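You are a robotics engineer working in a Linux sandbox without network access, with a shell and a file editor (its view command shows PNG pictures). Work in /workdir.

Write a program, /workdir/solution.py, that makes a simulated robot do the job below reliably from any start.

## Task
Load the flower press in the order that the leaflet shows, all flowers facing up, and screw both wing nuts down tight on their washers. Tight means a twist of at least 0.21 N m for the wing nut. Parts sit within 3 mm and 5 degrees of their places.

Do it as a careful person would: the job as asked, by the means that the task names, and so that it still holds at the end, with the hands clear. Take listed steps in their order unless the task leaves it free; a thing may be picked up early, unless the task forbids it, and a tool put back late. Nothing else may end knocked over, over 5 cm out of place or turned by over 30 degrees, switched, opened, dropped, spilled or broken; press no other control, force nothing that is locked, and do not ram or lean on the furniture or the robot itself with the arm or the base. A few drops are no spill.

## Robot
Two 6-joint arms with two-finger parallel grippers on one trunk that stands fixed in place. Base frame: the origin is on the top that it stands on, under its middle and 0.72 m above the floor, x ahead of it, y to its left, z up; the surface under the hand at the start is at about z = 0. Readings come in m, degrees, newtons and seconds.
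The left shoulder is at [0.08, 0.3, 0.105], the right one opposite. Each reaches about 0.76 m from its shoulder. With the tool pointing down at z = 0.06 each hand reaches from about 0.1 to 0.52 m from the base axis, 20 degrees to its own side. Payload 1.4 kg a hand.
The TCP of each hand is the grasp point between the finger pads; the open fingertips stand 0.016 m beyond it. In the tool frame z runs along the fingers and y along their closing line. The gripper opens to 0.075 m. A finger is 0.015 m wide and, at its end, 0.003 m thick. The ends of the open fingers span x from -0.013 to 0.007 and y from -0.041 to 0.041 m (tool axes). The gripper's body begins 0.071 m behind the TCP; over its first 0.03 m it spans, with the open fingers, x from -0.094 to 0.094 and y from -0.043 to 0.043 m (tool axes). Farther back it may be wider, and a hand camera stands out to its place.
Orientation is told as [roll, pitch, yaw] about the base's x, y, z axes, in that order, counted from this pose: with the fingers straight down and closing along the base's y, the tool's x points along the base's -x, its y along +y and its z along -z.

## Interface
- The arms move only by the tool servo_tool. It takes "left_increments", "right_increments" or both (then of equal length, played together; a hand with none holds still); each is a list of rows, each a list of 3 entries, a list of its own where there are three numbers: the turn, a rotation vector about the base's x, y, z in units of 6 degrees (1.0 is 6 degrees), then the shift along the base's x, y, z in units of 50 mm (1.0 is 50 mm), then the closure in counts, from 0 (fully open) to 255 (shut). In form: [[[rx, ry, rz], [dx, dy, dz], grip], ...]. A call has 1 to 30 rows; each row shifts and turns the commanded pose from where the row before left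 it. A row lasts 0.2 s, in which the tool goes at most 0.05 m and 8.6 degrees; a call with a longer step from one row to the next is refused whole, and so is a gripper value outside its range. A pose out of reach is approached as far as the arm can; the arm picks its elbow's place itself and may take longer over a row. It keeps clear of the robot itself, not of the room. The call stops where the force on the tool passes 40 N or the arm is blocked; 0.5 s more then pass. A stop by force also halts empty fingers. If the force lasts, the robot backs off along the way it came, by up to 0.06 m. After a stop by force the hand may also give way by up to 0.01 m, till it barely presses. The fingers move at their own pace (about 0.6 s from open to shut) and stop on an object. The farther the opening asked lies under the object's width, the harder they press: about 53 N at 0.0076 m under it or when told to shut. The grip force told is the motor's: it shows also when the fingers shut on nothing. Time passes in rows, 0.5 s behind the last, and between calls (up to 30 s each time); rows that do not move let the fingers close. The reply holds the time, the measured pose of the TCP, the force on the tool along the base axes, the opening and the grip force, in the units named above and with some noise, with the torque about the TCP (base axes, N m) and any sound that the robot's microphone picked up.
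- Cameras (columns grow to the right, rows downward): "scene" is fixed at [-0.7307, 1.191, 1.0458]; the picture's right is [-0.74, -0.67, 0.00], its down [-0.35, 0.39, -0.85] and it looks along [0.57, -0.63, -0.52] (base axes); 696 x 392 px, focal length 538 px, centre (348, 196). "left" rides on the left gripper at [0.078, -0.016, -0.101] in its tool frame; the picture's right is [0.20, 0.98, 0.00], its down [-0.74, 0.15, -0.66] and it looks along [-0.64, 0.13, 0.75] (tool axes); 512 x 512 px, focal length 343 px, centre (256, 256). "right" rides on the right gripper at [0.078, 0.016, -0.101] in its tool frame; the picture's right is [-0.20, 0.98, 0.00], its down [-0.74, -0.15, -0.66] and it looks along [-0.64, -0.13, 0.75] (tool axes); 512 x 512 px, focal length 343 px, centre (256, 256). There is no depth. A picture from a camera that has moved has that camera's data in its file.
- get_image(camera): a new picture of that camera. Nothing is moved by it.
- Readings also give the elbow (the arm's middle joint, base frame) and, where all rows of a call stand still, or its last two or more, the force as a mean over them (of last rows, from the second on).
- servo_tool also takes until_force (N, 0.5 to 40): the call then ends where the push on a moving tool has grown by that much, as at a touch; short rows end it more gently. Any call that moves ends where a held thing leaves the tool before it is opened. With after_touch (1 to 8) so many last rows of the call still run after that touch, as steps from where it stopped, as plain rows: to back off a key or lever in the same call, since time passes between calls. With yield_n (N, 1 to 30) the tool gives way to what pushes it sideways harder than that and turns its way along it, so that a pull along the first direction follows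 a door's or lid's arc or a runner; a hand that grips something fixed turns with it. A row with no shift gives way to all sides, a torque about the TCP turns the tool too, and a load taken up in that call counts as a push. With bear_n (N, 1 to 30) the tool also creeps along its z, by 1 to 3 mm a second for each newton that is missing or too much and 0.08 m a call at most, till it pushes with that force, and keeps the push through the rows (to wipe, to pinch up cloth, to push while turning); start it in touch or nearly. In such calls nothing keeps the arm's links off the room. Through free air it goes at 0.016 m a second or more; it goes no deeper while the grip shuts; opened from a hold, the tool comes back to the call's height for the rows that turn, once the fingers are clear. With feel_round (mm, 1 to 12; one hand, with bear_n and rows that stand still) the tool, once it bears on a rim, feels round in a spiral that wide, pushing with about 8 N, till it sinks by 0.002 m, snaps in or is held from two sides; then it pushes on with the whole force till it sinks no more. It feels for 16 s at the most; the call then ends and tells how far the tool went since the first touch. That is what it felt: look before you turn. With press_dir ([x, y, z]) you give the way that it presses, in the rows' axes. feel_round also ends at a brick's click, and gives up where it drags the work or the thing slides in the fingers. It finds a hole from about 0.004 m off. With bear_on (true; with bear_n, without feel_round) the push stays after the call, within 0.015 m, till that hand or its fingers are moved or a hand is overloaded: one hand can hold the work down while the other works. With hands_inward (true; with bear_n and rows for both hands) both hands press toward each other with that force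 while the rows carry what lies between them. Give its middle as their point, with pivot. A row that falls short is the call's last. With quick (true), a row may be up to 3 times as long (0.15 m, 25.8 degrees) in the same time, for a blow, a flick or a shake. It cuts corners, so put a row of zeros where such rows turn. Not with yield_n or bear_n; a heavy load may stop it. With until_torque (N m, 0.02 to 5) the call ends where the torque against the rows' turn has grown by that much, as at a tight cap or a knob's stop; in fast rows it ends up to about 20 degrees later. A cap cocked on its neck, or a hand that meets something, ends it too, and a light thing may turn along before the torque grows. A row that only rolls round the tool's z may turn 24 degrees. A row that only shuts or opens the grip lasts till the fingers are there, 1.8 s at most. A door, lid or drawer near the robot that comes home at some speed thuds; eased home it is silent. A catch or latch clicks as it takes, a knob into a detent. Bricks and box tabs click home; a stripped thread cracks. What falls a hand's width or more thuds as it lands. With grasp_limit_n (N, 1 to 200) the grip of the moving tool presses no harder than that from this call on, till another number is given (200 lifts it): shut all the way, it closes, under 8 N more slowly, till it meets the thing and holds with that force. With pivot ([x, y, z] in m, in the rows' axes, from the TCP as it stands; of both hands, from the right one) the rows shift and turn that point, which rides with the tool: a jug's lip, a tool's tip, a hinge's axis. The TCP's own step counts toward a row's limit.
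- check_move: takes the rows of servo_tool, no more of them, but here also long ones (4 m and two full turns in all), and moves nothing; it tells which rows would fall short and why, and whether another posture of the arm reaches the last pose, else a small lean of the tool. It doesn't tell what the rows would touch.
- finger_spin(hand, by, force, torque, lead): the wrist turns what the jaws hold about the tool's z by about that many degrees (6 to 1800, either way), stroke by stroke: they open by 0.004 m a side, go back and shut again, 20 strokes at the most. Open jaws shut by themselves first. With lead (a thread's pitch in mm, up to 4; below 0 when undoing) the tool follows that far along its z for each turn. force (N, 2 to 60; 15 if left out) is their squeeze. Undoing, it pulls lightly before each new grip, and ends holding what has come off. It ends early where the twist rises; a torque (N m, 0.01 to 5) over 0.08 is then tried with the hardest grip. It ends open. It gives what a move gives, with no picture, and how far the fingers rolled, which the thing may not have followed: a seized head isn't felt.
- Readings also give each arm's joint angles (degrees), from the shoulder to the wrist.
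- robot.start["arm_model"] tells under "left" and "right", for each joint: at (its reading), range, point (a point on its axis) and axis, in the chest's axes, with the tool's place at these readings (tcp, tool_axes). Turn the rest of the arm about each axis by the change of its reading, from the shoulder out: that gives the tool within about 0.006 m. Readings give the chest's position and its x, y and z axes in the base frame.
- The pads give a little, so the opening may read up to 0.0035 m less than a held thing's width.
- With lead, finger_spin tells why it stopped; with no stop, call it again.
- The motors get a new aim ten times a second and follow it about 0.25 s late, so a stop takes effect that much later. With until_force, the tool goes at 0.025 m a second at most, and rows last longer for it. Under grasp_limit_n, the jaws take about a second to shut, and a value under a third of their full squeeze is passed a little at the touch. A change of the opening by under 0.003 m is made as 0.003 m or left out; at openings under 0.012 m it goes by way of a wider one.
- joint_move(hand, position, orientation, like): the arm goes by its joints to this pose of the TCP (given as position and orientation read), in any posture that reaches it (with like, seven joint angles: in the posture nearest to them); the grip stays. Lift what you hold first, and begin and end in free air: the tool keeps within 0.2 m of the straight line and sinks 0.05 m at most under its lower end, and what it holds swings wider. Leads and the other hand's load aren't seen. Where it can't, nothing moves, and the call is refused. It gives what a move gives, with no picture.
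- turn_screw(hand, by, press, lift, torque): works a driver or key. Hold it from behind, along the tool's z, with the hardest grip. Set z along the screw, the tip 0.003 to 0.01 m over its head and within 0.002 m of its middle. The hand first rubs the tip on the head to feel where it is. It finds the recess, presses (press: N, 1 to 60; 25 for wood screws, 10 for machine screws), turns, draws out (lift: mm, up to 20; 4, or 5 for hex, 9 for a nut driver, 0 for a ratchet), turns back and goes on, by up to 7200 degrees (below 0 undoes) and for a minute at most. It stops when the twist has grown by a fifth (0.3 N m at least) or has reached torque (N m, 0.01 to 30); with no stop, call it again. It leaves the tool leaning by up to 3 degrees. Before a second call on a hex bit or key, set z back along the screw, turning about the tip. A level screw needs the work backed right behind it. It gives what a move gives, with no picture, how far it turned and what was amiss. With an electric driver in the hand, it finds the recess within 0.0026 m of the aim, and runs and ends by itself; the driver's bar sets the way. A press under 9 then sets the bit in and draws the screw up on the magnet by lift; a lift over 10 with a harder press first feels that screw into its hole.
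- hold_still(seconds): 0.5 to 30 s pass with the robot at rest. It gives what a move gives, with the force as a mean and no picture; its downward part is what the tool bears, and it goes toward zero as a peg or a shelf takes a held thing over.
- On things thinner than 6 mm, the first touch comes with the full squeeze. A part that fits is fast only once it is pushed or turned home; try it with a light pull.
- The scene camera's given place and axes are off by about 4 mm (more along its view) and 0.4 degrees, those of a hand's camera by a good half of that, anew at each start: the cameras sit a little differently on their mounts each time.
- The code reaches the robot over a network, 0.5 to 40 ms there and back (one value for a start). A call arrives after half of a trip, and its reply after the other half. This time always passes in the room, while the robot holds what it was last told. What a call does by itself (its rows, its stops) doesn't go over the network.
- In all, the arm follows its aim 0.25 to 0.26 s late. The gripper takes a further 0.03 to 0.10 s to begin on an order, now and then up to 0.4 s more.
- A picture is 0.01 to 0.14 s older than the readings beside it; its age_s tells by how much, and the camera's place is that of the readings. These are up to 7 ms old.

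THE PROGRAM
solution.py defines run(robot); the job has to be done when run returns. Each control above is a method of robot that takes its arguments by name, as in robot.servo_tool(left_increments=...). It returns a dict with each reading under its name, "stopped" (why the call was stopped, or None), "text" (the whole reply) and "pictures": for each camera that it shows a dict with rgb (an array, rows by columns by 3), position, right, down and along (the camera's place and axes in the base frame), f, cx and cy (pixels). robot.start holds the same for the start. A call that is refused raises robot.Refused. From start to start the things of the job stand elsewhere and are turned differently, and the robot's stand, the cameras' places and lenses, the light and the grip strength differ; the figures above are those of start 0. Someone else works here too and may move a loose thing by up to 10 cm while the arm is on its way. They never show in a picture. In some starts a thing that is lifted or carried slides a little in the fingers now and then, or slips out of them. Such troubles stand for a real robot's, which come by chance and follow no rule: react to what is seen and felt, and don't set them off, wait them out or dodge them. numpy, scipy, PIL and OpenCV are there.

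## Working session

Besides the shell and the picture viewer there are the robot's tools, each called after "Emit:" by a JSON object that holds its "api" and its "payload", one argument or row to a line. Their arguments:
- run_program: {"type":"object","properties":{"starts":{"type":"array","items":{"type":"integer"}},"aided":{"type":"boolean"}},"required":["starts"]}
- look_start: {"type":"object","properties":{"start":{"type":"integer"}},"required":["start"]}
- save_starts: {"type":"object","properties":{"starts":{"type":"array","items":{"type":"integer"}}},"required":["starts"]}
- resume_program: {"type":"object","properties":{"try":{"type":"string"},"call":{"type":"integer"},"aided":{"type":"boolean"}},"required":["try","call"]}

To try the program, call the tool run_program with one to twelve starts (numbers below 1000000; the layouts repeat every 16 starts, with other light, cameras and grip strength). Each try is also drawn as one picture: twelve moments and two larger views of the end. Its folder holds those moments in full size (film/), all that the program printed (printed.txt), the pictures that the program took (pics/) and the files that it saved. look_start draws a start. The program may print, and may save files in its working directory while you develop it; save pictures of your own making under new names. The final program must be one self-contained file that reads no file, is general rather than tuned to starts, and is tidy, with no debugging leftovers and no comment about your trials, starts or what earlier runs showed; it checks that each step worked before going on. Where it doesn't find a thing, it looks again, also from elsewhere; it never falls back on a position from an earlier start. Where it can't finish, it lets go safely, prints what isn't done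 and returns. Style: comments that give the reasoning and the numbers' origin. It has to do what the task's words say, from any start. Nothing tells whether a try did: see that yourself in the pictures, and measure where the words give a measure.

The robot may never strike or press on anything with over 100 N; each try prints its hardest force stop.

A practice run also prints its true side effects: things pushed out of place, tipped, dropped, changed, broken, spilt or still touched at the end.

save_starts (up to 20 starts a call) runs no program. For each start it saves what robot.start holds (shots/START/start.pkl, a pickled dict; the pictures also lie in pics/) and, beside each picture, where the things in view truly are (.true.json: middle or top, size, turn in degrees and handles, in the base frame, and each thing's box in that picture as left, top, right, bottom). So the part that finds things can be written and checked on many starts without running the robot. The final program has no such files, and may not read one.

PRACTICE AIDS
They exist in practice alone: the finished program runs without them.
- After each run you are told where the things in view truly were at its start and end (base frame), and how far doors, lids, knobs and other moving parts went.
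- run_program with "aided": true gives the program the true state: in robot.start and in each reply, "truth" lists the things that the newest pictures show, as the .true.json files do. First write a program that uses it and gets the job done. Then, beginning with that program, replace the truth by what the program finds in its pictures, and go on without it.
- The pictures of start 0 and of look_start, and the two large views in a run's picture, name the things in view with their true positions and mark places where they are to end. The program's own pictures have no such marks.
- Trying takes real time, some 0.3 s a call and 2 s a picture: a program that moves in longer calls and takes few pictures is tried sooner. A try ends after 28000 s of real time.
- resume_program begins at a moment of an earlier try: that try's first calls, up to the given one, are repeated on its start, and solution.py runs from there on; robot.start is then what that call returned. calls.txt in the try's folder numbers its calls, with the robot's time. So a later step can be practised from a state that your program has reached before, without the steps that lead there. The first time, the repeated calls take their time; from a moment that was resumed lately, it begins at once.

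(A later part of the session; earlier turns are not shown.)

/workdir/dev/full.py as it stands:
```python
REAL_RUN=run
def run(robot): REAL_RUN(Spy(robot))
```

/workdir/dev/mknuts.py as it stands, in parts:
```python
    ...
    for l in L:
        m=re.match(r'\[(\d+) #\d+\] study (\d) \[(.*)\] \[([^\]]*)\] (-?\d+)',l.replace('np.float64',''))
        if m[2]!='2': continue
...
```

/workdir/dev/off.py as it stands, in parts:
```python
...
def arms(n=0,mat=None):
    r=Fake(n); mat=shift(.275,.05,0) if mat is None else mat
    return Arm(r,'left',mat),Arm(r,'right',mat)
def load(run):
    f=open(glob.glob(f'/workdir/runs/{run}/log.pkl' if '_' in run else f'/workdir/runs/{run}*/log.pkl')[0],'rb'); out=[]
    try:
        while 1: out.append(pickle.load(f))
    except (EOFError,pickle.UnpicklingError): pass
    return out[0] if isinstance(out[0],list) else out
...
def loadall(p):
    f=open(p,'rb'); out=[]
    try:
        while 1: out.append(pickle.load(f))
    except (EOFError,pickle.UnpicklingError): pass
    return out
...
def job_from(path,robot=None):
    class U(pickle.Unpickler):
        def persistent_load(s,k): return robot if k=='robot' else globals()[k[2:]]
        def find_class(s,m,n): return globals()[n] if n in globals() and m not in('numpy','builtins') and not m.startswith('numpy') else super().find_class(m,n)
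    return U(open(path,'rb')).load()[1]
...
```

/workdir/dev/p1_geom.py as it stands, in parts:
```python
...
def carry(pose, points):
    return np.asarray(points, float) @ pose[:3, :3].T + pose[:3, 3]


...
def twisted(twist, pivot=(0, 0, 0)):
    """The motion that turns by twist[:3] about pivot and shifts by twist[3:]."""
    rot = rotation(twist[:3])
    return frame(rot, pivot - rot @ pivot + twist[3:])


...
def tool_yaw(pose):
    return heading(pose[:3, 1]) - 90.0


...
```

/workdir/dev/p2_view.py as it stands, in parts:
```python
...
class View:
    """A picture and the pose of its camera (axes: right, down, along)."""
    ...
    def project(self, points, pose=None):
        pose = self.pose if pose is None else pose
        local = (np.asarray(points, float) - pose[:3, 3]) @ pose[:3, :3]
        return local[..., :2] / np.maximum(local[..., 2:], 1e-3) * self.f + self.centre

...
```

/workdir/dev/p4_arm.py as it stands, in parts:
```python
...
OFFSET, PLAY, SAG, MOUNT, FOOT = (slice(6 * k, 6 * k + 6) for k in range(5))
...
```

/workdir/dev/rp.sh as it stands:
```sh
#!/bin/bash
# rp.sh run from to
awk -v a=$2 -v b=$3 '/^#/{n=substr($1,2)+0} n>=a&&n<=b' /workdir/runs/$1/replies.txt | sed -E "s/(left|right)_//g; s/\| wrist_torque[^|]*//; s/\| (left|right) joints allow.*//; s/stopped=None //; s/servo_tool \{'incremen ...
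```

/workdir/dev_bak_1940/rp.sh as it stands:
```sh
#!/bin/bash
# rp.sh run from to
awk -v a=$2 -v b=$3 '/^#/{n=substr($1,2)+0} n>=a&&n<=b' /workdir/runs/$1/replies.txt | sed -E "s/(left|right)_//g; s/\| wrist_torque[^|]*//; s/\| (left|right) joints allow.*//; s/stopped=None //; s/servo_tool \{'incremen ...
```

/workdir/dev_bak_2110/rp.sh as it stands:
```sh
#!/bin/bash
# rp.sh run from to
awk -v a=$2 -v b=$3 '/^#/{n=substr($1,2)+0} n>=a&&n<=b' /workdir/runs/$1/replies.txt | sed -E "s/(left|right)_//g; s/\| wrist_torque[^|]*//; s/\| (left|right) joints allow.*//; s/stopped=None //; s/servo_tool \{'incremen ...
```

```bash
cd /workdir/dev; awk '/checkpoint nut/{f=1} f' ../runs/033_start122/debug.txt | grep -v "note \|look " | sed 's/np.float64//g; s/  */ /g' | cut -c1-190 | awk '/RECOVER/{n++} n<4' | cut -c1-175 | tail -n 26; grep -B1 "stopped='stopped" ../runs/033_start122/replies.txt | grep -B1 "force on the tool passed" | paste - - | sed -E "s/(left|right)_//g; s/stopped='[^|]*time_s/t/; s/stopped=\"[^|]*time_s/t/; s/\| wrist.*joint angles/j/; s/servo_tool \{'increments': //" | cut -c1-250 | head -n 3
```

```text
[188 #907] study 2 [(98, 0.52), (99, 0.52), (100, 0.52)] [ -90.66 -144.9 12.61] -78
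[188 #907] studied 99 -11 0.3009942533535193
[188 #908] grip right wing nut False 0 -258 [ -95.71 -144.94 23.16] 36
[188 #909] move to [ 74.67 -86.02 -85.14 -85. 35. 13.91]
[189 #912] hover wing nut [ 88.68 -60.01 -65.11 -90.75 -145.59 12.89] 0.56 [-0.11 -0.22 0.04 -0.09 -0.69 -0.02] [-0.07 0.07 -0.04 0.15 -0.66 0.24] [ 2.7 -0.5 3.2]
[190 #914] down wing nut [ 87.47 -61.24 -64.97 -90.65 -145.42 12.85] 0.54 [-1.11 0.02 -0.89 0.1 0.18 -0.04] [-0.15 0.08 -0.06 -0.9 -0.36 -0.38] [-0.6 -1. 2.6]
[190 #916] closed 0.0108 56.7 [-0.4 2.2 7.4]
[192 #934] study 2 [(99, 0.56), (99, 0.56), (99, 0.56)] [-92.26 40.54 13.15] -106
[192 #934] studied 99 10 -0.25192797898476205
[192 #935] grip left wing nut False 0 -106 [-97.29 40.92 23.16] 38
[192 #936] move to [ 75.69 -69.33 -46.95 -85. 105. 13.9 ]
[193 #939] hover wing nut [ 58.4 -90.24 -67.92 -92.02 41.1 12.89] 0.61 [ 0.39 0.03 0.47 0.23 0.56 -0.01] [ 0.19 -0.08 -0.14 0.04 0.5 -0.66] [1.1 0.6 2. ]
[194 #942] down wing nut [ 57.85 -89.88 -67.48 -91.96 41.34 12.92] 0.55 [-0.5 0.54 0.25 0.07 0.24 0.04] [-0.03 0. -0.44 -0.55 1.01 -0.35] [ 2. -5. 0.4]
[194 #944] closed 0.0135 56.9 [0.1 0.2 1.6]
[196 #959] study 2 [(100, 0.57), (101, 0.57), (101, 0.57)] [-84.59 106.08 13.23] -67
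[196 #959] studied 100 11 -0.07215931237966253
[196 #960] grip left wing nut False 0 -67 [-88.67 103.14 23.24] 38
[196 #961] move to [ 42.45 -105.71 -78.97 -85. 35. 14.15]
[197 #965] hover wing nut [ 82.03 -62.48 -38.3 -84.74 106.16 13.11] 0.58 [ 0.65 0.5 0.99 -0.16 0.08 -0.05] [ 0.53 -0.05 0.05 -1.45 -0.45 -1.71] [-0.3 0.9 2. ]
[198 #967] down wing nut [ 82.39 -61.99 -38.44 -84.66 106.3 13.08] 0.58 [ 0.37 0.22 0.32 0.08 0.15 -0.03] [ 0.11 0.04 -0.09 -0.66 -0.61 0.26] [-0.2 -0.1 2.7]
[198 #969] closed 0.0111 57.3 [-1.4 1.2 5.4]
[200 #982] study 2 [(114, 0.61), (114, 0.61), (115, 0.62)] [-87.33 36.03 14.2 ] -134
[200 #982] studied 115 1 0.35066608464619403
[200 #983] grip left wing nut True 40 -44 [-98.87 47.12 22.81] 19
[200 #984] upright at 25 -150 [-0.32 37. ]
[201 #987] hover wing nut [ 53.05 -124.12 -77.83 -87.42 35.98 14.65] 0.58 [ 0.36 -1.49 0.01 -0.09 -0.05 0.1 ] [-0.06 0.02 0.01 -0.92 0.89 -0.05] [ 0.6 -3.6 2.5]
#632 ([0.0, 0.0, 0.0, 0.0, 0.0, 0.0], 1, 255), 'grasp_limit_n': 200}	   t: 834.9 | position: [0.0689, -0.0437, 0.0261] | orientation: [0.6, 27.4, -47.5] | force: [-1.0, -1.0, 3.0] | mean force: [0.71, -5.96, 4.91] j: [63.3, -12.2, 0.0, 148.8, 32.3, 6
```

```bash
cd /workdir/dev; grep -n "RECOVER" ../runs/033_start122/debug.txt | cut -c1-70; grep "RECOVER" -B7 ../runs/033_start122/debug.txt | grep -v "note \|look " | sed 's/np.float64//g; s/  */ /g' | cut -c1-150 | head -n 8;  python3 - <<'E'
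exec(open('/workdir/dev/off.py').read())
M=loadall('/workdir/runs/033_start122/moves.pkl')
for k,m in enumerate(M):
    if m['stopped'] and 'passed its limit' in m['stopped']:
        print(m['n'],m['by'],m['hand'],m['count'],m['load'],m['stopped'][:150]); 
        for T in (m['before'][1],m['aims'][-1],m['told']): print('   ',T[:3,3]*1e3,round(tool_yaw(T)),round(np.degrees(np.arctan2(-T[2,0],-T[2,2]))))
        print('   ',np.degrees(m['joints']),m['force'])
E
```

```text
273:[128 #662] RECOVER the wing nut is not where it was seen
280:[132 #677] RECOVER the wing nut does not show where it was believe
294:[145 #724] RECOVER the wing nut does not show where it was believe
345:[201 #988] RECOVER the left arm was stopped: stopped in row 4 (lef
352:[205 #1005] RECOVER the left arm was stopped: stopped in row 4 (le
359:[209 #1022] RECOVER the left arm was stopped: stopped in row 4 (le
[125 #650] studied 118 2 -0.383858703149189
[125 #651] grip right wing nut True 40 13 [-107.77 -147.62 22.93] 30
[125 #652] upright at 25 -195 [-0.32 37. ]
[126 #655] hover wing nut [ 98.37 -75.45 -45.64 -92.91 -143.99 15.21] 0.57 [ 1.85 0.8 1.7 -0.41 0.12 -0.28] [ 0.03 -0.25 -0.41 0.48 -1.69 0.75] [0.3 1
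[127 #660] down wing nut [ 102.1 -69.75 -41.01 -94. -143.55 15.11] 0.22 [-0.21 -0.9 6.58 -1.09 0.43 -0.1 ] [-0.26 -0.07 -0.13 0.43 0.07 -0.46] [-0.4 -
[128 #662] hover wing nut [ 95.15 -81.64 -49.95 -83.41 -144.47 15.32] 0.29 [ 0.65 0.02 -6.67 9.5 -0.48 0.11] [ 0.82 -0.26 0.19 -0.54 0.96 1.02] [ 0.7 
[128 #662] RECOVER the wing nut is not where it was seen
[129 #667] on bolt 53.7 91 0.23 expected False 0.0
632 set_opening/pick right 1 None stopped in row 1 (right hand): the force on the tool passed its limit at 62 N (the readings are from after the stop); the commanded pose is now the me
    [ 67.1 -49.3  21.9] -48 -26
    [ 68.11 -48.63  21.83] -48 -26
    [ 68.9 -43.7  26.1] -48 -27
    [ 63.3 -12.2 148.8  32.3  64.8 113.4] [-1. -1.  3.]
988 steer/move left 4 None stopped in row 4 (left hand): the force on the tool passed its limit at 49 N (the readings are from after the stop) (hand on the robot's body); the co
    [172.1  84.5  54. ] -41 43
    [173.11  83.08  35.08] -41 43
    [165.5  79.2  44.8] -44 42
    [ 69.5 -32.2 153.   19.1 103.2  22.1] [ 4.2  1.7 15.5]
1005 steer/move left 4 None stopped in row 4 (left hand): the force on the tool passed its limit at 49 N (the readings are from after the stop) (hand on the robot's body); the co
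    [171.8  86.   50.7] -41 42
    [171.25  82.53  35.83] -39 43
    [167.   81.2  46.4] -43 42
    [ 71.  -32.  152.5  20.1 106.3  22.8] [ 2.9  0.9 13.3]
1022 steer/move left 4 None stopped in row 4 (left hand): the force on the tool passed its limit at 48 N (the readings are from after the stop) (hand on the robot's body); the co
    [170.8  85.2  52.4] -41 43
    [171.28  82.72  35.34] -40 43
    [166.4  80.   45.7] -44 42
    [ 70.7 -31.9 152.7  19.6 105.4  22.7] [ 3.4  0.7 15.5]
```

```bash
cd /workdir/dev; awk '/checkpoint washers/{f=1} f' ../runs/033_start124/debug.txt | grep "study\|RECOVER\|grip\|start" | sed 's/np.float64//g; s/  */ /g' | cut -c1-130 | head -n 9; cat > /tmp/i.py <<'E'
exec(open('/workdir/dev/off.py').read())
log=load('033_start124'); best=[]
for k,d in enumerate(log):
    v=View.__new__(View); v.f,v.centre,v.pose=d['f'],d['centre'],d['pose']
    p=v.project(np.array([.07,.2,.02])-[.275,.25,0])
    if 100<p[0]<400 and 30<p[1]<200: best.append((k,d['hand'][0],p.round()))
print(best[:10])
E
python3 /tmp/i.py
```

```text
[78 #305] start left 90
[82 #317] study 2 [(119, 0.52), (118, 0.52), (119, 0.52)] [-160.42 -32. 9.26] 138
[82 #331] RECOVER the wing nut lies where neither hand gets at it
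[127 #519] study 2 [(119, 0.63), (119, 0.63), (119, 0.63)] [-50.03 14.54 15.43] -92
[127 #519] RECOVER the wing nut lies where neither hand gets at it
[172 #716] study 2 [] [ -22.82 -103.14 21.75] 74
[173 #719] study 3 [] [ -22.82 -103.14 21.75] 74
[173 #719] RECOVER the wing nut does not show where it was believed to be
[217 #912] study 2 [(119, 0.69), (119, 0.69), (117, 0.67)] [-50.07 14.83 15.69] -92
[]
```

```bash
cd /workdir/dev; grep "study\|RECOVER" ../runs/033_start130/debug.txt | sed -n 3,5p | sed 's/np.float64//g; s/  */ /g' | cut -c1-130; n=$(grep -m1 "RECOVER" ../runs/033_start130/debug.txt | sed -E 's/.*#([0-9]+)\].*/\1/'); ./rp.sh 033_start130 $((n-22)) $n 400 | grep check_move | sed -E 's/check_move \{.increments.: //; s/hand would fall short//; s/the arm would meet//' | cut -c1-210 | head -n 14; ./rp.sh 033_start124 318 331 400 | grep check_move | sed -E 's/check_move \{.increments.: //; s/hand would fall short//; s/the arm would meet//' | cut -c1-200 | head -n 8
```

```text
[96 #387] study 3 [(1, 0.46), (1, 0.46), (1, 0.46), (1, 0.46)] [ -0.97 -41.07 49.23] 121
[116 #550] study 2 [(129, 0.33), (119, 0.67)] [-191.87 -34.12 8.82] -25
[116 #550] RECOVER the wing nut lies where neither hand gets at it
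#542 ([9.31, -6.34, -53.76, -163.4, -171.62, 4.51], 3, 0)} every row is in reach
#546 ([0.01, -1.79, -30.65, -60.55, 119.77, -0.09], 3, 0)} every row is in reach
#318 ([28.16, 6.61, -132.36, -5.86, 58.41, -72.92], 4, 0)} left : row 3, 4 (row 3:  the robot's body; short by 0.039 m and 5.0 degrees; no clear posture reaches the last pose from here)
#319 ([19.61, 35.55, -42.78, -8.58, 53.71, -72.66], 4, 0)} left : row 3, 4 (row 3:  the robot's body; short by 0.012 m and 3.0 degrees; another posture of the arm reaches the last pose)
#320 ([23.97, 32.06, -54.13, -8.58, 53.07, -72.3], 4, 0)} left : row 3, 4 (row 3:  the robot's body; short by 0.021 m and 6.0 degrees; no clear posture reaches the last pose from here; it does with th
#321 ([27.47, 28.23, -64.89, -9.0, 52.28, -69.93], 4, 0)} left : row 3, 4 (row 3:  the robot's body; short by 0.028 m and 7.0 degrees; no clear posture reaches the last pose from here)
#322 ([28.11, 35.1, -54.27, -7.86, 52.38, -64.59], 4, 0)} left : row 3, 4 (row 3:  the robot's body; short by 0.02 m and 7.0 degrees; no clear posture reaches the last pose from here)
#323 ([32.09, 30.47, -65.04, -8.43, 51.47, -64.53], 4, 0)} left : row 3, 4 (row 3:  the robot's body; short by 0.025 m and 9.0 degrees; no clear posture reaches the last pose from here)
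#324 ([34.92, 26.06, -74.23, -8.76, 51.04, -64.53], 4, 0)} left : row 3, 4 (row 3:  the robot's body; short by 0.026 m and 9.0 degrees; no clear posture reaches the last pose from here)
#327 ([35.54, -35.23, 164.33, -123.03, 698.96, -99.95], 4, 0)} right : row 3, 4 (row 3:  the robot's body; short by 0.027 m and 2.0 degrees; no clear posture reaches the last pose from here)
```

```bash
cat > /tmp/e.py <<'E'
exec(open('/workdir/dev/off.py').read())
for r in sorted(glob.glob('/workdir/runs/033*/ck_lid.pkl')):
    job=job_from(r); out=[]
    for a in job.arms:
        foot=a.to_mat@twisted(a.faults[FOOT],a.kin.points[0]); out.append(carry(foot,a.kin.points[0]))
    mid=(out[0]+out[1])/2; a=job.arms[0]
    print(r.split('/')[3][9:],'scene',(carry(a.to_mat,np.zeros(3))*1e3).round(),'feet',(out[0]*1e3).round(),(out[1]*1e3).round(),'mid',((mid-[a.kin.points[0][0],0,0])*1e3).round()[:2])
print(a.kin.points[0])
E
python3 /tmp/e.py; cat /workdir/start0/pics/000_scene.json | head -c 300; cd /workdir; python3 - <<'E'
import cv2
im=cv2.imread('/workdir/runs/033_start122/pics/000_scene.png'); cv2.imwrite('/tmp/s.png',cv2.resize(im[110:260,230:470],None,fx=4,fy=4,interpolation=cv2.INTER_CUBIC))
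E
```

```text
122 scene [-266.  -40.    0.] feet [-204.  252.   62.] [-214. -349.   62.] mid [-269.  -48.]
123 scene [-278.  -40.    0.] feet [-218.  249.   65.] [-218. -349.   64.] mid [-278.  -50.]
124 scene [-278. -256.    0.] feet [-222.   52.   63.] [-208. -552.   63.] mid [-275. -250.]
125 scene [-287.  -43.    0.] feet [-237.  250.   65.] [-192. -349.   60.] mid [-274.  -49.]
126 scene [-270.  -60.    0.] feet [-224.  249.   66.] [-219. -349.   62.] mid [-281.  -50.]
127 scene [-278.  -56.    0.] feet [-204.  247.   61.] [-228. -350.   64.] mid [-276.  -51.]
128 scene [-274.  -56.    0.] feet [-214.  249.   63.] [-215. -350.   63.] mid [-274.  -51.]
130 scene [-262.  -44.    0.] feet [-199.  253.   63.] [-209. -349.   59.] mid [-264.  -48.]
135 scene [-278.  -44.    0.] feet [-233.  252.   65.] [-216. -347.   64.] mid [-285.  -48.]
[0.06 0.3  0.06]
{"position": [-0.7307, 1.191, 1.0458], "right": [-0.7407, -0.6718, 0.0], "down": [-0.3495, 0.3853, -0.854], "along": [0.5738, -0.6326, -0.5202], "f": 538.5, "cx": 348.0, "cy": 196.0, "age_s": 0.101}
```

View /tmp/s.png

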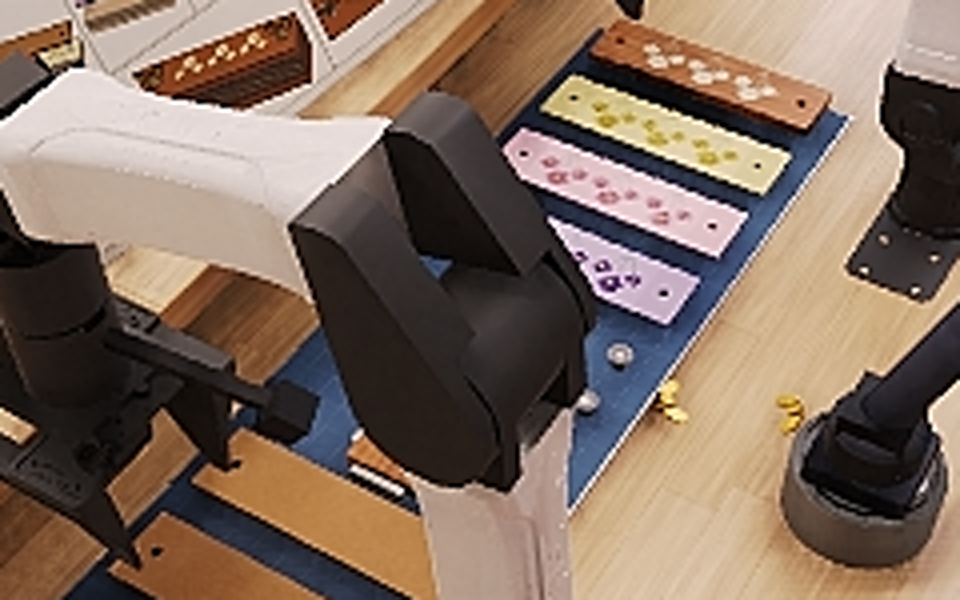

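```bash
cd /workdir/dev; ls; wc -l p*.py dbg.py full.py; cat p1_geom.py p4_arm.py
```

```text
build.py
cal.pkl
dbg.py
e1.py
e10.py
e11.py
e12.py
e13.py
e14.py
e15.py
e16.py
e17.py
e2.py
e3.py
e4.py
e5.py
e6.py
e7.py
e8.py
e9.py
ed.py
full.py
lg.py
mkbolt.py
mknuts.py
mkset.py
off.py
p1_geom.py
p2_view.py
p3_shape.py
p3r_read.py
p4_arm.py
p5_parts.py
p5s_find.py
p6_job.py
p7_press.py
rp.sh
sheet.py
t1.py
t10.py
t11.py
t12.py
t13.py
t14.py
t15.py
t16.py
t17.py
t18.py
t19.py
t2.py
t20.py
t21.py
t22.py
t23.py
t24.py
t25.py
t26.py
t27.py
t28.py
t29.py
t3.py
t30.py
t31.py
t32.py
t33.py
t34.py
t35.py
t36.py
t37.py
t4.py
t40.py
t41.py
t42.py
t43.py
t44.py
t45.py
t46.py
t47.py
t48.py
t49.py
t5.py
t6.py
t7.py
t8.py
t9.py
v0.py
v1.py
   101 p1_geom.py
   227 p2_view.py
   224 p3_shape.py
    59 p3r_read.py
   435 p4_arm.py
   176 p5_parts.py
   217 p5s_find.py
   408 p6_job.py
   449 p7_press.py
    76 dbg.py
     2 full.py
  2374 total
import cv2
import numpy as np
from scipy.optimize import linear_sum_assignment, minimize
from scipy.spatial.transform import Rotation

# ---------------------------------------------------------------------------
# Rigid motions, as 4 x 4 matrices. Lengths are in metres, angles in degrees
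# unless they are part of a twist (rotation vector in radians, then a shift).
# ---------------------------------------------------------------------------

MM = 1e-3
EX, EY, EZ = np.eye(3)
FINGERS_DOWN = np.diag([-1.0, 1.0, -1.0])   # the tool's axes at orientation [0, 0, 0]


def frame(rot=np.eye(3), pos=(0, 0, 0)):
    out = np.eye(4)
    out[:3, :3], out[:3, 3] = rot, pos
    return out


def shift(*vec):
    return frame(pos=np.hstack(vec))


def inverse(pose):
    return frame(pose[:3, :3].T, -pose[:3, :3].T @ pose[:3, 3])


def carry(pose, points):
    return np.asarray(points, float) @ pose[:3, :3].T + pose[:3, 3]


def unit(vec):
    vec = np.asarray(vec, float)
    return vec / np.maximum(np.linalg.norm(vec, axis=-1, keepdims=True), 1e-12)


def rotation(vec):
    return cv2.Rodrigues(np.asarray(vec, float))[0]


def rotation_vector(rot):
    return Rotation.from_matrix(rot).as_rotvec()


def twisted(twist, pivot=(0, 0, 0)):
    """The motion that turns by twist[:3] about pivot and shifts by twist[3:]."""
    rot = rotation(twist[:3])
    return frame(rot, pivot - rot @ pivot + twist[3:])


def turn(axis, degrees, pivot=(0, 0, 0)):
    return twisted(np.r_[unit(axis) * np.radians(degrees), 0, 0, 0], np.asarray(pivot, float))


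def twist_between(start, goal):
    """The twist about the origin of start that takes it to goal."""
    return np.r_[rotation_vector(goal[:3, :3] @ start[:3, :3].T), goal[:3, 3] - start[:3, 3]]


def apart(a, b):
    """How far two poses are apart; a turn counts by the way that it makes at 0.1 m."""
    return np.linalg.norm(twist_between(a, b) * [0.1, 0.1, 0.1, 1, 1, 1])


def between(start, goal, share):
    return twisted(twist_between(start, goal) * share, start[:3, 3]) @ start


def angle_between(a, b):
    return np.degrees(np.arccos(np.clip(unit(a) @ unit(b), -1, 1)))


def heading(vec):
    return np.degrees(np.arctan2(vec[1], vec[0]))


def wrap(angle, period=360.0):
    return (angle + period / 2) % period - period / 2


def tool_pose(pos, yaw, pitch=0.0):
    """Fingers down at pos. A positive pitch swings the wrist over to the camera's side."""
    rot = turn(EZ, yaw)[:3, :3] @ turn(EY, -pitch)[:3, :3] @ FINGERS_DOWN
    return frame(rot, pos)


def tool_yaw(pose):
    return heading(pose[:3, 1]) - 90.0


def cross_matrix(vec):
    return np.array([[0, -vec[2], vec[1]], [vec[2], 0, -vec[0]], [-vec[1], vec[0], 0]])


def twist_moved(arm):
    """Re-expresses a twist about a point for a point that lies by arm from it."""
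    out = np.eye(6)
    out[3:, :3] = -cross_matrix(arm)
    return out


# ---------------------------------------------------------------------------
# The arms
# ---------------------------------------------------------------------------

class Trouble(Exception):
    """A step has failed in a way that its own retries could not put right."""


class OutOfReach(Trouble):
    """An arm's joints, or the robot's own body, bar a move."""


class Lost(Trouble):
    """A part is not where it was believed to be, in the hand or on the table."""

    def __init__(self, part, what):
        super().__init__(f"the {part.name} {what}")
        self.part = part


MAX_OPENING = 0.075
JOINT_MARGIN = 3.0               # degrees
CARRY_HEIGHT = 0.095             # of the TCP: a held part then clears the bolts by 20 mm
HOVER = 0.020                    # the last look before a grip is taken from this far above it
CLEAR_OF_MAST = 0.18             # from this x on, in the base frame, the hand may stand at any yaw
UPRIGHT_REACH = 0.38             # farther from the shoulder, the wrist can't keep the hand upright
FOLDED_REACH = 0.15              # nearer to it, the hand's camera may meet the upper arm
BODY_ROW = 385                   # from this row on, a hand's camera sees the gripper's body
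TURNING = [0, 1, 3, 4, 5, 6]     # the third of the seven listed joints is a dummy
# How far each joint usually stays behind its aim through friction, in degrees.
STICTION = np.radians([0.06, 0.18, 0.16, 0.42, 0.46, 0.58])
WRIST = np.arange(6) > 2
# The left hand camera in its tool's frame, as the pictures tell it; the right one is its mirror image.
LEFT_CAMERA = frame(np.array([[0.2028, -0.7385, -0.6430], [0.9792, 0.1530, 0.1332], [0.0, -0.6566, 0.7542]]),
                    [0.0782, -0.0162, -0.1010])

# What stands between the motors' readings and the true pose: usual value and spread of each figure.
OFFSET, PLAY, SAG, MOUNT, FOOT = (slice(6 * k, 6 * k + 6) for k in range(5))
FAULT_MEAN = np.r_[np.zeros(6),                                        # the joints' zeros
                   np.radians([-0.12, -0.04, 0, -0.04, -0.05, -0.08]),  # slack in the gears
                   np.radians([0, 1.6, 0, 5.5, 6.5, 0]),                # sag, per metre of lever
                   np.zeros(6),                                        # the camera on its mount
                   np.radians([0, -0.9, 0]), 0, 0, 0]                  # the arm's foot against the mat
FAULT_SPREAD = np.r_[np.radians([2.0, 2.0, 2.5, 3.0, 3.0, 4.0]), np.radians([0.04] * 6),
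                     np.radians([0.01, 1.5, 2.0, 2.0, 2.0, 2.0]), np.radians([0.25] * 3), [0.05 * MM] * 3,
                     np.radians([0.5, 0.5, 2.0]), 0.025, 0.025, 0.006]
UNEXPLAINED = np.r_[np.radians([0.12] * 3), [0.4 * MM] * 3]   # what these figures leave over


class Kinematics:
    """One arm's joints as the robot describes them, in the base frame."""

    def __init__(self, model, chest):
        self.rest = np.radians(np.array(model["at"])[TURNING])
        self.limits = np.radians(np.array(model["range"])[TURNING])
        self.limits[2, 0] = np.radians(32)   # with the elbow straighter than this, the hand wobbles
        self.points = carry(chest, np.array(model["point"])[TURNING])
        self.axes = unit(np.array(model["axis"])[TURNING] @ chest[:3, :3].T)
        self.tool = chest @ frame(Rotation.from_matrix(np.array(model["tool_axes"]).T).as_matrix(), model["tcp"])

    @staticmethod
    def chain(points, axes, angles):
        """Turns each joint by its angle. Returns the last link's motion and the moved joints."""
        motion, new_points, new_axes = np.eye(4), [], []
        for point, axis, angle in zip(points, axes, angles):
            new_points.append(motion[:3, :3] @ point + motion[:3, 3])
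            new_axes.append(motion[:3, :3] @ axis)
            rot = rotation(axis * angle)
            motion = motion @ frame(rot, point - rot @ point)
        return motion, np.array(new_points), np.array(new_axes)

    def forward(self, joints):
        motion, points, axes = self.chain(self.points, self.axes, joints - self.rest)
        return motion @ self.tool, points, axes

    @staticmethod
    def jacobian(points, axes, pivot):
        return np.c_[axes, np.cross(axes, pivot - points)].T

    def solve(self, goal, seed):
        """The joint angles for a pose, in the posture of seed, and whether they reach it."""
        joints = seed.copy()
        scale = np.r_[[0.2] * 3, 1, 1, 1]
        for _ in range(60):
            tool, points, axes = self.forward(joints)
            miss = twist_between(tool, goal) * scale
            if np.linalg.norm(miss) < 0.05 * MM:
                break
            jac = self.jacobian(points, axes, tool[:3, 3]) * scale[:, None]
            step = np.linalg.solve(jac.T @ jac + 1e-5 * np.eye(6), jac.T @ miss)
            joints += step / max(1.0, np.abs(step).max() / 0.35)
        joints[5] = wrap(joints[5], 2 * np.pi)
        return joints, np.linalg.norm(miss) < MM

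    def slack(self, joints):
        """Degrees to the nearest joint limit."""
        return np.degrees(np.minimum(joints - self.limits[:, 0], self.limits[:, 1] - joints).min())


class Arm:
    """One arm, driven in true poses in the mat's frame. Every picture of the grid is a measurement
    of where the hand really is; from these it keeps learning how the readings err."""

    def __init__(self, robot, hand, mat):
        self.robot, self.hand = robot, hand
        self.side = 1 if hand == "left" else -1
        self.to_mat = inverse(mat)
        start = robot.start
        self.kin = Kinematics(start["arm_model"][hand],
                              frame(np.array(start["chest axes"]).T, start["chest position"]))
        mirror = np.diag([1.0, self.side, 1.0, 1.0])
        self.mount = mirror @ LEFT_CAMERA @ np.diag([self.side, 1.0, 1.0, 1.0])
        self.faults = FAULT_MEAN.copy()
        self.fixes = []              # the measurements so far
        self.last_fix = None         # (told pose, what the model left unexplained there)
        self.seen_mount = self.mount # the mount as the fingertips in the pictures show it
        self.tip_views = []
        self.grip = 0
        self.load = None             # the part in the hand
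        self.play = np.zeros(6)      # on which side of its slack each joint lies, -1 to 1
        self.told = None
        self.take(start)
        self.aim = self.told         # the commanded pose

    # -- readings ------------------------------------------------------------

    def take(self, reply):
        self.reply = reply
        told = frame(Rotation.from_euler("xyz", reply[self.hand + "_orientation"], degrees=True).as_matrix()
                     @ FINGERS_DOWN, reply[self.hand + "_position"])
        joints = np.radians(np.array(reply[self.hand + "_joint angles"])[TURNING])
        if self.told is not None:
            moved = joints - self.joints
            if np.abs(moved).max() < np.radians(3):   # the pose is told more finely than the angles
                moved = np.linalg.solve(self.jacobian(), twist_between(self.told, told))
            self.play = np.clip(self.play + moved / np.radians(0.15), -1, 1)
        self.told, self.joints = told, joints
        self.opening = reply[self.hand + "_gripper_width"]
        self.squeeze = reply[self.hand + "_finger_force"]
        self.force = self.to_mat[:3, :3] @ reply[self.hand + "_force"]
        self.torque = self.to_mat[:3, :3] @ reply[self.hand + "_wrist_torque"]
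        return reply

    def distance(self, spot):
        """From the shoulder's upright axis."""
        return np.linalg.norm((carry(self.to_mat, self.kin.points[0]) - spot)[:2])

    def jacobian(self):
        return self.kin.jacobian(*self.kin.forward(self.joints)[1:], self.told[:3, 3])

    # -- from readings to true poses -----------------------------------------

    def posture(self, joints, play):
        """The joints' places and axes, and the levers on which the arm's weight acts at them."""
        tool, points, axes = self.kin.forward(joints)
        hand = (points[5] + tool[:3, 3]) / 2
        weights_at = np.array([hand, 0.3 * points[2] + 0.35 * (points[3] + hand), (points[3] + hand) / 2,
                               hand, hand, hand])
        return points, axes, (np.cross(weights_at - points, -EZ) * axes).sum(1), play

    def distortion(self, posture):
        """The motion that takes a told pose to the true one, and the true joints."""
        points, axes, levers, play = posture
        errors = self.faults[OFFSET] + self.faults[PLAY] * play + self.faults[SAG] * levers
        motion, points, axes = self.kin.chain(points, axes, errors)
        foot = self.to_mat @ twisted(self.faults[FOOT], self.kin.points[0])
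        return foot @ motion, carry(foot, points), axes @ foot[:3, :3].T

    @property
    def camera(self):
        """The camera's true pose in the tool's frame."""
        return twisted(self.faults[MOUNT], TIP * EZ) @ self.seen_mount

    def refit(self):
        """Gauss-Newton on all measurements, the newer ones counting more."""
        for _ in range(4 if len(self.fixes) < 4 else 1):
            normal = np.diag(FAULT_SPREAD ** -2.0)
            slope = normal @ (FAULT_MEAN - self.faults)
            for age, (told, posture, seen, information) in enumerate(reversed(self.fixes[-60:])):
                motion, points, axes = self.distortion(posture)
                camera = motion @ told @ self.camera
                joints = self.kin.jacobian(points, axes, camera[:3, 3])
                foot = twist_moved(camera[:3, 3] - points[0]) @ np.kron(np.eye(2), self.to_mat[:3, :3])
                tool = motion @ told
                mount = twist_moved(camera[:3, 3] - carry(tool, TIP * EZ)) @ np.kron(np.eye(2), tool[:3, :3])
                jac = np.hstack([joints, joints * posture[3], joints * posture[2], mount, foot])
                miss = twist_between(camera, seen)
                weight = information / (1 + age / 15)
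                if len(self.fixes) > 4:
                    weight = weight / (1 + miss @ information @ miss / 40)
                normal += jac.T @ weight @ jac
                slope += jac.T @ weight @ miss
            self.faults = self.faults + np.linalg.solve(normal, slope)

    def find_fingertips(self, picture):
        """The camera sits up to 5 mm off its told place. The open fingertips in its pictures show
        where; several pictures are used, since a dark background can hide a dark finger."""
        view = View(picture)
        view.pose = self.mount
        self.tip_views.append(view)
        steps = np.arange(-5, 5.1, 2.5) * MM   # close enough for one of them to catch both fingers
        guesses = [shift(self.mount[:3, :3] @ [x, y, z]) for x in steps for y in steps for z in (-3.5 * MM, 3.5 * MM)]
        fit = best_fit(finger_shape(self.opening, [(0, 2)]), guesses, self.tip_views,
                       [0, 0, 0.3] + [5 * MM] * 3, (8, 5, 3, 2, 1.5, 1.5),
                       ignore=lambda points, *_: points[:, 2] < points[:, 2].max() - 8 * MM)
        debug('tips', sp(fit.pose), round(fit.support, 2))
        self.seen_mount = inverse(fit.pose) @ self.mount

    def correction(self, told):
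        """Close to where the last picture was taken, what the model left over there still applies."""
        if self.last_fix is None:
            return np.eye(4)
        there, leftover, pivot = self.last_fix
        away = twist_between(there, told)
        share = np.exp(-np.sum(away[3:] ** 2) / 0.08 ** 2 - np.sum(away[:3] ** 2) / np.radians(50) ** 2)
        return twisted(leftover * share, pivot)

    @property
    def pose(self):
        """The tool's true pose now."""
        return self.correction(self.told) @ self.distortion(self.posture(self.joints, self.play))[0] @ self.told

    def told_for(self, goal, seed=None):
        """The reading at which the tool truly is at goal, its joint angles, and if it is in reach."""
        told = self.told @ inverse(self.pose) @ goal
        joints = seed = self.joints if seed is None else seed
        for _ in range(3):
            joints, reached = self.kin.solve(told, joints)
            play = np.clip(self.play + (joints - seed) / np.radians(0.15), -1, 1)
            told = inverse(self.correction(told) @ self.distortion(self.posture(joints, play))[0]) @ goal
        return told, joints, reached

    def room(self, goal):
        """Degrees to the nearest joint limit at goal; negative if it is out of reach."""
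        _, joints, reached = self.told_for(goal)
        return self.kin.slack(joints) if reached else -90.0

    def look(self, afresh=False):
        """A new picture, with its true pose if enough of the grid shows in it. With afresh, the pose
        is found without trusting the model, which needs the kit as it is laid out at first."""
        picture = self.robot.get_image(camera=self.hand)["pictures"][self.hand]
        if len(self.tip_views) < 5 and self.opening > MAX_OPENING - MM:
            self.find_fingertips(picture)
        view = View(picture)
        told = view.told @ inverse(self.mount)
        posture = self.posture(self.joints, self.play)
        view.tool = self.correction(told) @ self.distortion(posture)[0] @ told
        view.pose = view.tool @ self.camera
        view.clear &= ~grown(finger_shape(self.opening).mask(view, view.tool), 3)
        view.clear[BODY_ROW:] = False
        grid = GridLines(view)
        if afresh:
            found = grid.search(view.pose)
            found = found and grid.right_square(found[0])
        else:
            found = grid.fit(view.pose) or len(grid.pixels) > 800 and grid.search(view.pose)
        if found:
            seen, information = found
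            view.surprise = twist_between(view.pose, seen)
            self.fixes.append((told, posture, seen,
                               np.linalg.inv(np.linalg.inv(information) + np.diag(UNEXPLAINED ** 2))))
            self.refit()
            expected = self.distortion(posture)[0] @ told @ self.camera
            # Where little of the grid shows, the model has its say in the directions that it leaves open.
            prior = np.diag((2 * UNEXPLAINED) ** -2.0)
            leftover = np.linalg.solve(information + prior, information @ twist_between(expected, seen))
            self.last_fix = (told, leftover, expected[:3, 3])
            view.pose = twisted(leftover, expected[:3, 3]) @ expected
            view.tool = view.pose @ inverse(self.camera)
        return view

    # -- motion --------------------------------------------------------------

    def row(self, before, aim):
        step = twist_between(before, aim)
        return [(np.degrees(step[:3]) / 6).tolist(), (step[3:] / 0.05).tolist(), self.grip]

    def play_rows(self, aims, **options):
        rows = [self.row(*pair) for pair in zip([self.aim] + aims, aims)]
        try:
            reply = self.take(self.robot.servo_tool(**{self.hand + "_increments": rows}, **options))
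        except self.robot.Refused as refusal:
            raise Trouble(f"a move of the {self.hand} arm was refused: {refusal}") from refusal
        short = "out of reach" in reply["text"]
        self.aim = self.told if reply["stopped"] or short else aims[-1]
        if short and apart(self.told, aims[-1]) > 0.02:
            raise OutOfReach(f"the {self.hand} arm cannot follow its path")
        return reply["stopped"]

    @property
    def holds(self):
        return self.squeeze > 1.0 and self.opening > 3 * MM

    def send(self, aims, **options):
        """Plays a list of aims (told poses) as rows. Returns why it stopped early, or None."""
        for first in range(0, len(aims), 30):
            stopped = self.play_rows(aims[first:first + 30], **options)
            if self.load and (stopped or not self.holds):
                self.play_rows([self.aim] * 4)   # empty fingers go on closing
                if not self.holds:
                    part, self.load = self.load, None
                    part.pose = self.pose @ part.in_hand
                    raise Lost(part, f"has slipped out of the {self.hand} hand")
            if stopped:
                return stopped
        return None

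    def line_to(self, aim, joints, pace):
        """Aims along a straight line, easing in and out, with the wrist turning the way its range allows."""
        start, by_joints = self.aim, np.degrees((joints - self.joints)[[0, 5]] @ self.kin.axes[[0, 5], 2])
        yaw = by_joints + wrap(tool_yaw(aim) - tool_yaw(start) - by_joints)
        lean = rotation_vector((turn(EZ, yaw) @ start)[:3, :3].T @ aim[:3, :3])
        way = aim[:3, 3] - start[:3, 3]
        span = max(np.linalg.norm(way) / min(pace * 0.2, 0.045), (abs(yaw) + np.degrees(np.linalg.norm(lean))) / 8)
        count = int(np.ceil(span - 1e-6))
        shares = np.r_[0.5, np.ones(count - 1), 0.5] if count > 1 else np.ones(1)
        return [shift(way * share) @ turn(EZ, yaw * share, start[:3, 3]) @ start @ frame(rotation(lean * share))
                for share in np.cumsum(shares) / shares.sum()]

    def move(self, goal, pace=0.2, rest=1, **options):
        """Straight to a true pose at pace m/s."""
        told, joints, reached = self.told_for(goal)
        if not reached or self.kin.slack(joints) < 0:
            raise OutOfReach(f"the {self.hand} hand does not reach {np.round(goal[:3, 3], 3)}")
        return self.steer(told, joints, pace, rest, **options)

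    def steer(self, told, joints, pace, rest, **options):
        """Straight to a told pose. Each joint is aimed past its goal by what friction will keep it
        behind, which brings the hand within a millimetre or two."""
        jac = self.kin.jacobian(*self.kin.forward(joints)[1:], told[:3, 3])
        wanted = joints - self.joints
        if np.abs(wanted).max() < np.radians(3):
            wanted = np.linalg.solve(jac, twist_between(self.told, told))
        # A wrist joint that sticks can't make a very small step: the first three joints make up for it.
        idle = WRIST & (np.abs(wanted) < STICTION / 2)
        change = np.where(idle, -wanted, 0)
        change[:3] = -np.linalg.solve(jac[3:, :3], jac[3:] @ change)
        behind = np.clip(np.linalg.solve(self.jacobian(), twist_between(self.told, self.aim)), -0.01, 0.01)
        kept = np.where(WRIST, 0.5 * idle, 0.55 ** len(self.line_to(told, joints, pace)))
        lead = np.clip((wanted + change) * np.where(WRIST, 2, 0.35), -STICTION, STICTION) + kept * behind
        aim = twisted(jac @ (change + lead), told[:3, 3]) @ told
        stopped = self.send(self.line_to(aim, joints, pace) + [aim] * rest, **options)
        if stopped and not options:
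            raise Trouble(f"the {self.hand} arm was stopped: {stopped}")
        if not stopped:
            # The robot's record of its aim drifts from ours, by some hundredths of a millimetre a call.
            self.aim = twisted(-np.clip(twist_between(self.told, told) / 4, -UNEXPLAINED, UNEXPLAINED), aim[:3, 3]) @ aim
        return stopped

    def settle(self, goal, points=TIP * EZ, level=0.5 * MM, height=0.8 * MM, tries=12):
        """Every move scatters by about 0.7 mm, so try again until the given points of the tool are
        within level of their goal sideways and within height of it vertically."""
        for attempt in range(tries + 1):
            off = np.atleast_2d(carry(self.pose, points) - carry(goal, points))
            miss = max(np.linalg.norm(off[:, :2], axis=1).max() / level, np.abs(off[:, 2]).max() / height)
            if miss < 1 + 0.05 * attempt or attempt == tries:
                return miss
            self.move(goal, 0.05)

    def follow(self, goals, **options):
        """Through a chain of true poses, one to a row, with leads as in move."""
        aims, before, lead = [], self.joints, np.zeros(6)
        for goal in goals:
            told, joints, _ = self.told_for(goal, before)
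            lead = np.clip(lead + 2 * (joints - before), -STICTION, STICTION)
            jac = self.kin.jacobian(*self.kin.forward(joints)[1:], told[:3, 3])
            aims.append(twisted(jac @ lead, told[:3, 3]) @ told)
            before = joints
        return self.send(aims, **options)

    def over(self, pose):
        """The pose from which the hand goes down to a pose: at carrying height and about upright, clear
        of the robot's mast, and nearer to the shoulder if the wrist can't stay upright so far out."""
        pitch = np.clip(np.degrees(np.arctan2(-pose[2, 0], -pose[2, 2])), -10, 30)
        lean, height = tool_pose(np.zeros(3), tool_yaw(pose), pitch), max(CARRY_HEIGHT, pose[2, 3])
        if self.load:
            height = max(height, BOLT_TOP + 0.016 - self.load.corners(lean @ self.load.in_hand)[:, 2].min())
        spot = carry(inverse(self.to_mat), pose[:3, 3])
        spot[0] = max(spot[0], CLEAR_OF_MAST)
        out = (spot - self.kin.points[0]) * [1, 1, 0]
        poses = [shift(carry(self.to_mat, spot - back * unit(out))[:2], height) @ lean
                 for back in np.arange(0, max(np.linalg.norm(out) - 0.3, MM), 0.03)]
        return next((over for over in poses if self.room(over) > JOINT_MARGIN), poses[0])

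    def way_up(self, pose):
        """The poses by which the hand leaves a pose: first straight up, if it is to go sideways or right itself."""
        over = self.over(pose)
        aside = apart(shift(0, 0, over[2, 3] - pose[2, 3]) @ pose, over) > 0.012
        return [shift(0, 0, HOVER) @ pose] * bool(aside and pose[2, 3] < CARRY_HEIGHT - HOVER) + [over]

    def rise(self, tries=5):
        way = self.way_up(self.pose)
        try:
            for pose in way if apart(self.pose, way[-1]) > 8 * MM else ():
                self.move(pose, 0.1, rest=0)
        except OutOfReach:
            if not tries:
                raise
            debug('EASING')
            # Stretched or folded too far for the straight way, it first eases toward the middle of its reach.
            out = (self.told[:3, 3] - self.kin.points[0]) * [1, 1, 0]
            self.send([shift(0.01 * unit(out * (0.25 - np.linalg.norm(out))) + 5 * MM * EZ) @ self.told] * 2)
            self.rise(tries - 1)

    def travel(self, goal):
        """Up, across and down to goal."""
        if apart(shift(0, 0, goal[2, 3] - self.pose[2, 3]) @ self.pose, goal) > 0.012:
            self.rise()
            over = self.over(goal)
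            if apart(over, goal) > 8 * MM:
                self.move(over, rest=0)
        self.move(goal, 0.1 if goal[2, 3] < CARRY_HEIGHT - 5 * MM else 0.2)

    def swing(self, degrees):
        """To the posture that it had at the start, swung outward about the shoulder."""
        joints = self.kin.rest + np.radians(degrees * self.side * np.sign(self.kin.axes[0, 2])) * np.eye(6)[0]
        told = self.kin.forward(joints)[0]
        if apart(self.told, told) > 0.01:
            self.steer(told, joints, 0.2, 0)

    def follows(self, poses):
        """Whether the robot itself finds the way through these poses clear of its own body."""
        aims = [self.aim] + [self.told_for(pose)[0] for pose in self.way_up(self.pose) + poses]
        rows = [self.row(*pair) for pair in zip(aims, aims[1:])]
        return "fall short" not in self.robot.check_move(**{self.hand + "_increments": rows})["text"]

    def aim_opening(self, opening):
        """Sets the opening that the fingers go to during the next rows."""
        self.grip = int(round(np.clip(255 * (1 - opening / MAX_OPENING), 0, 255)))

    def set_opening(self, opening, **options):
        self.aim_opening(opening)
        self.send([self.aim], **options)
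```

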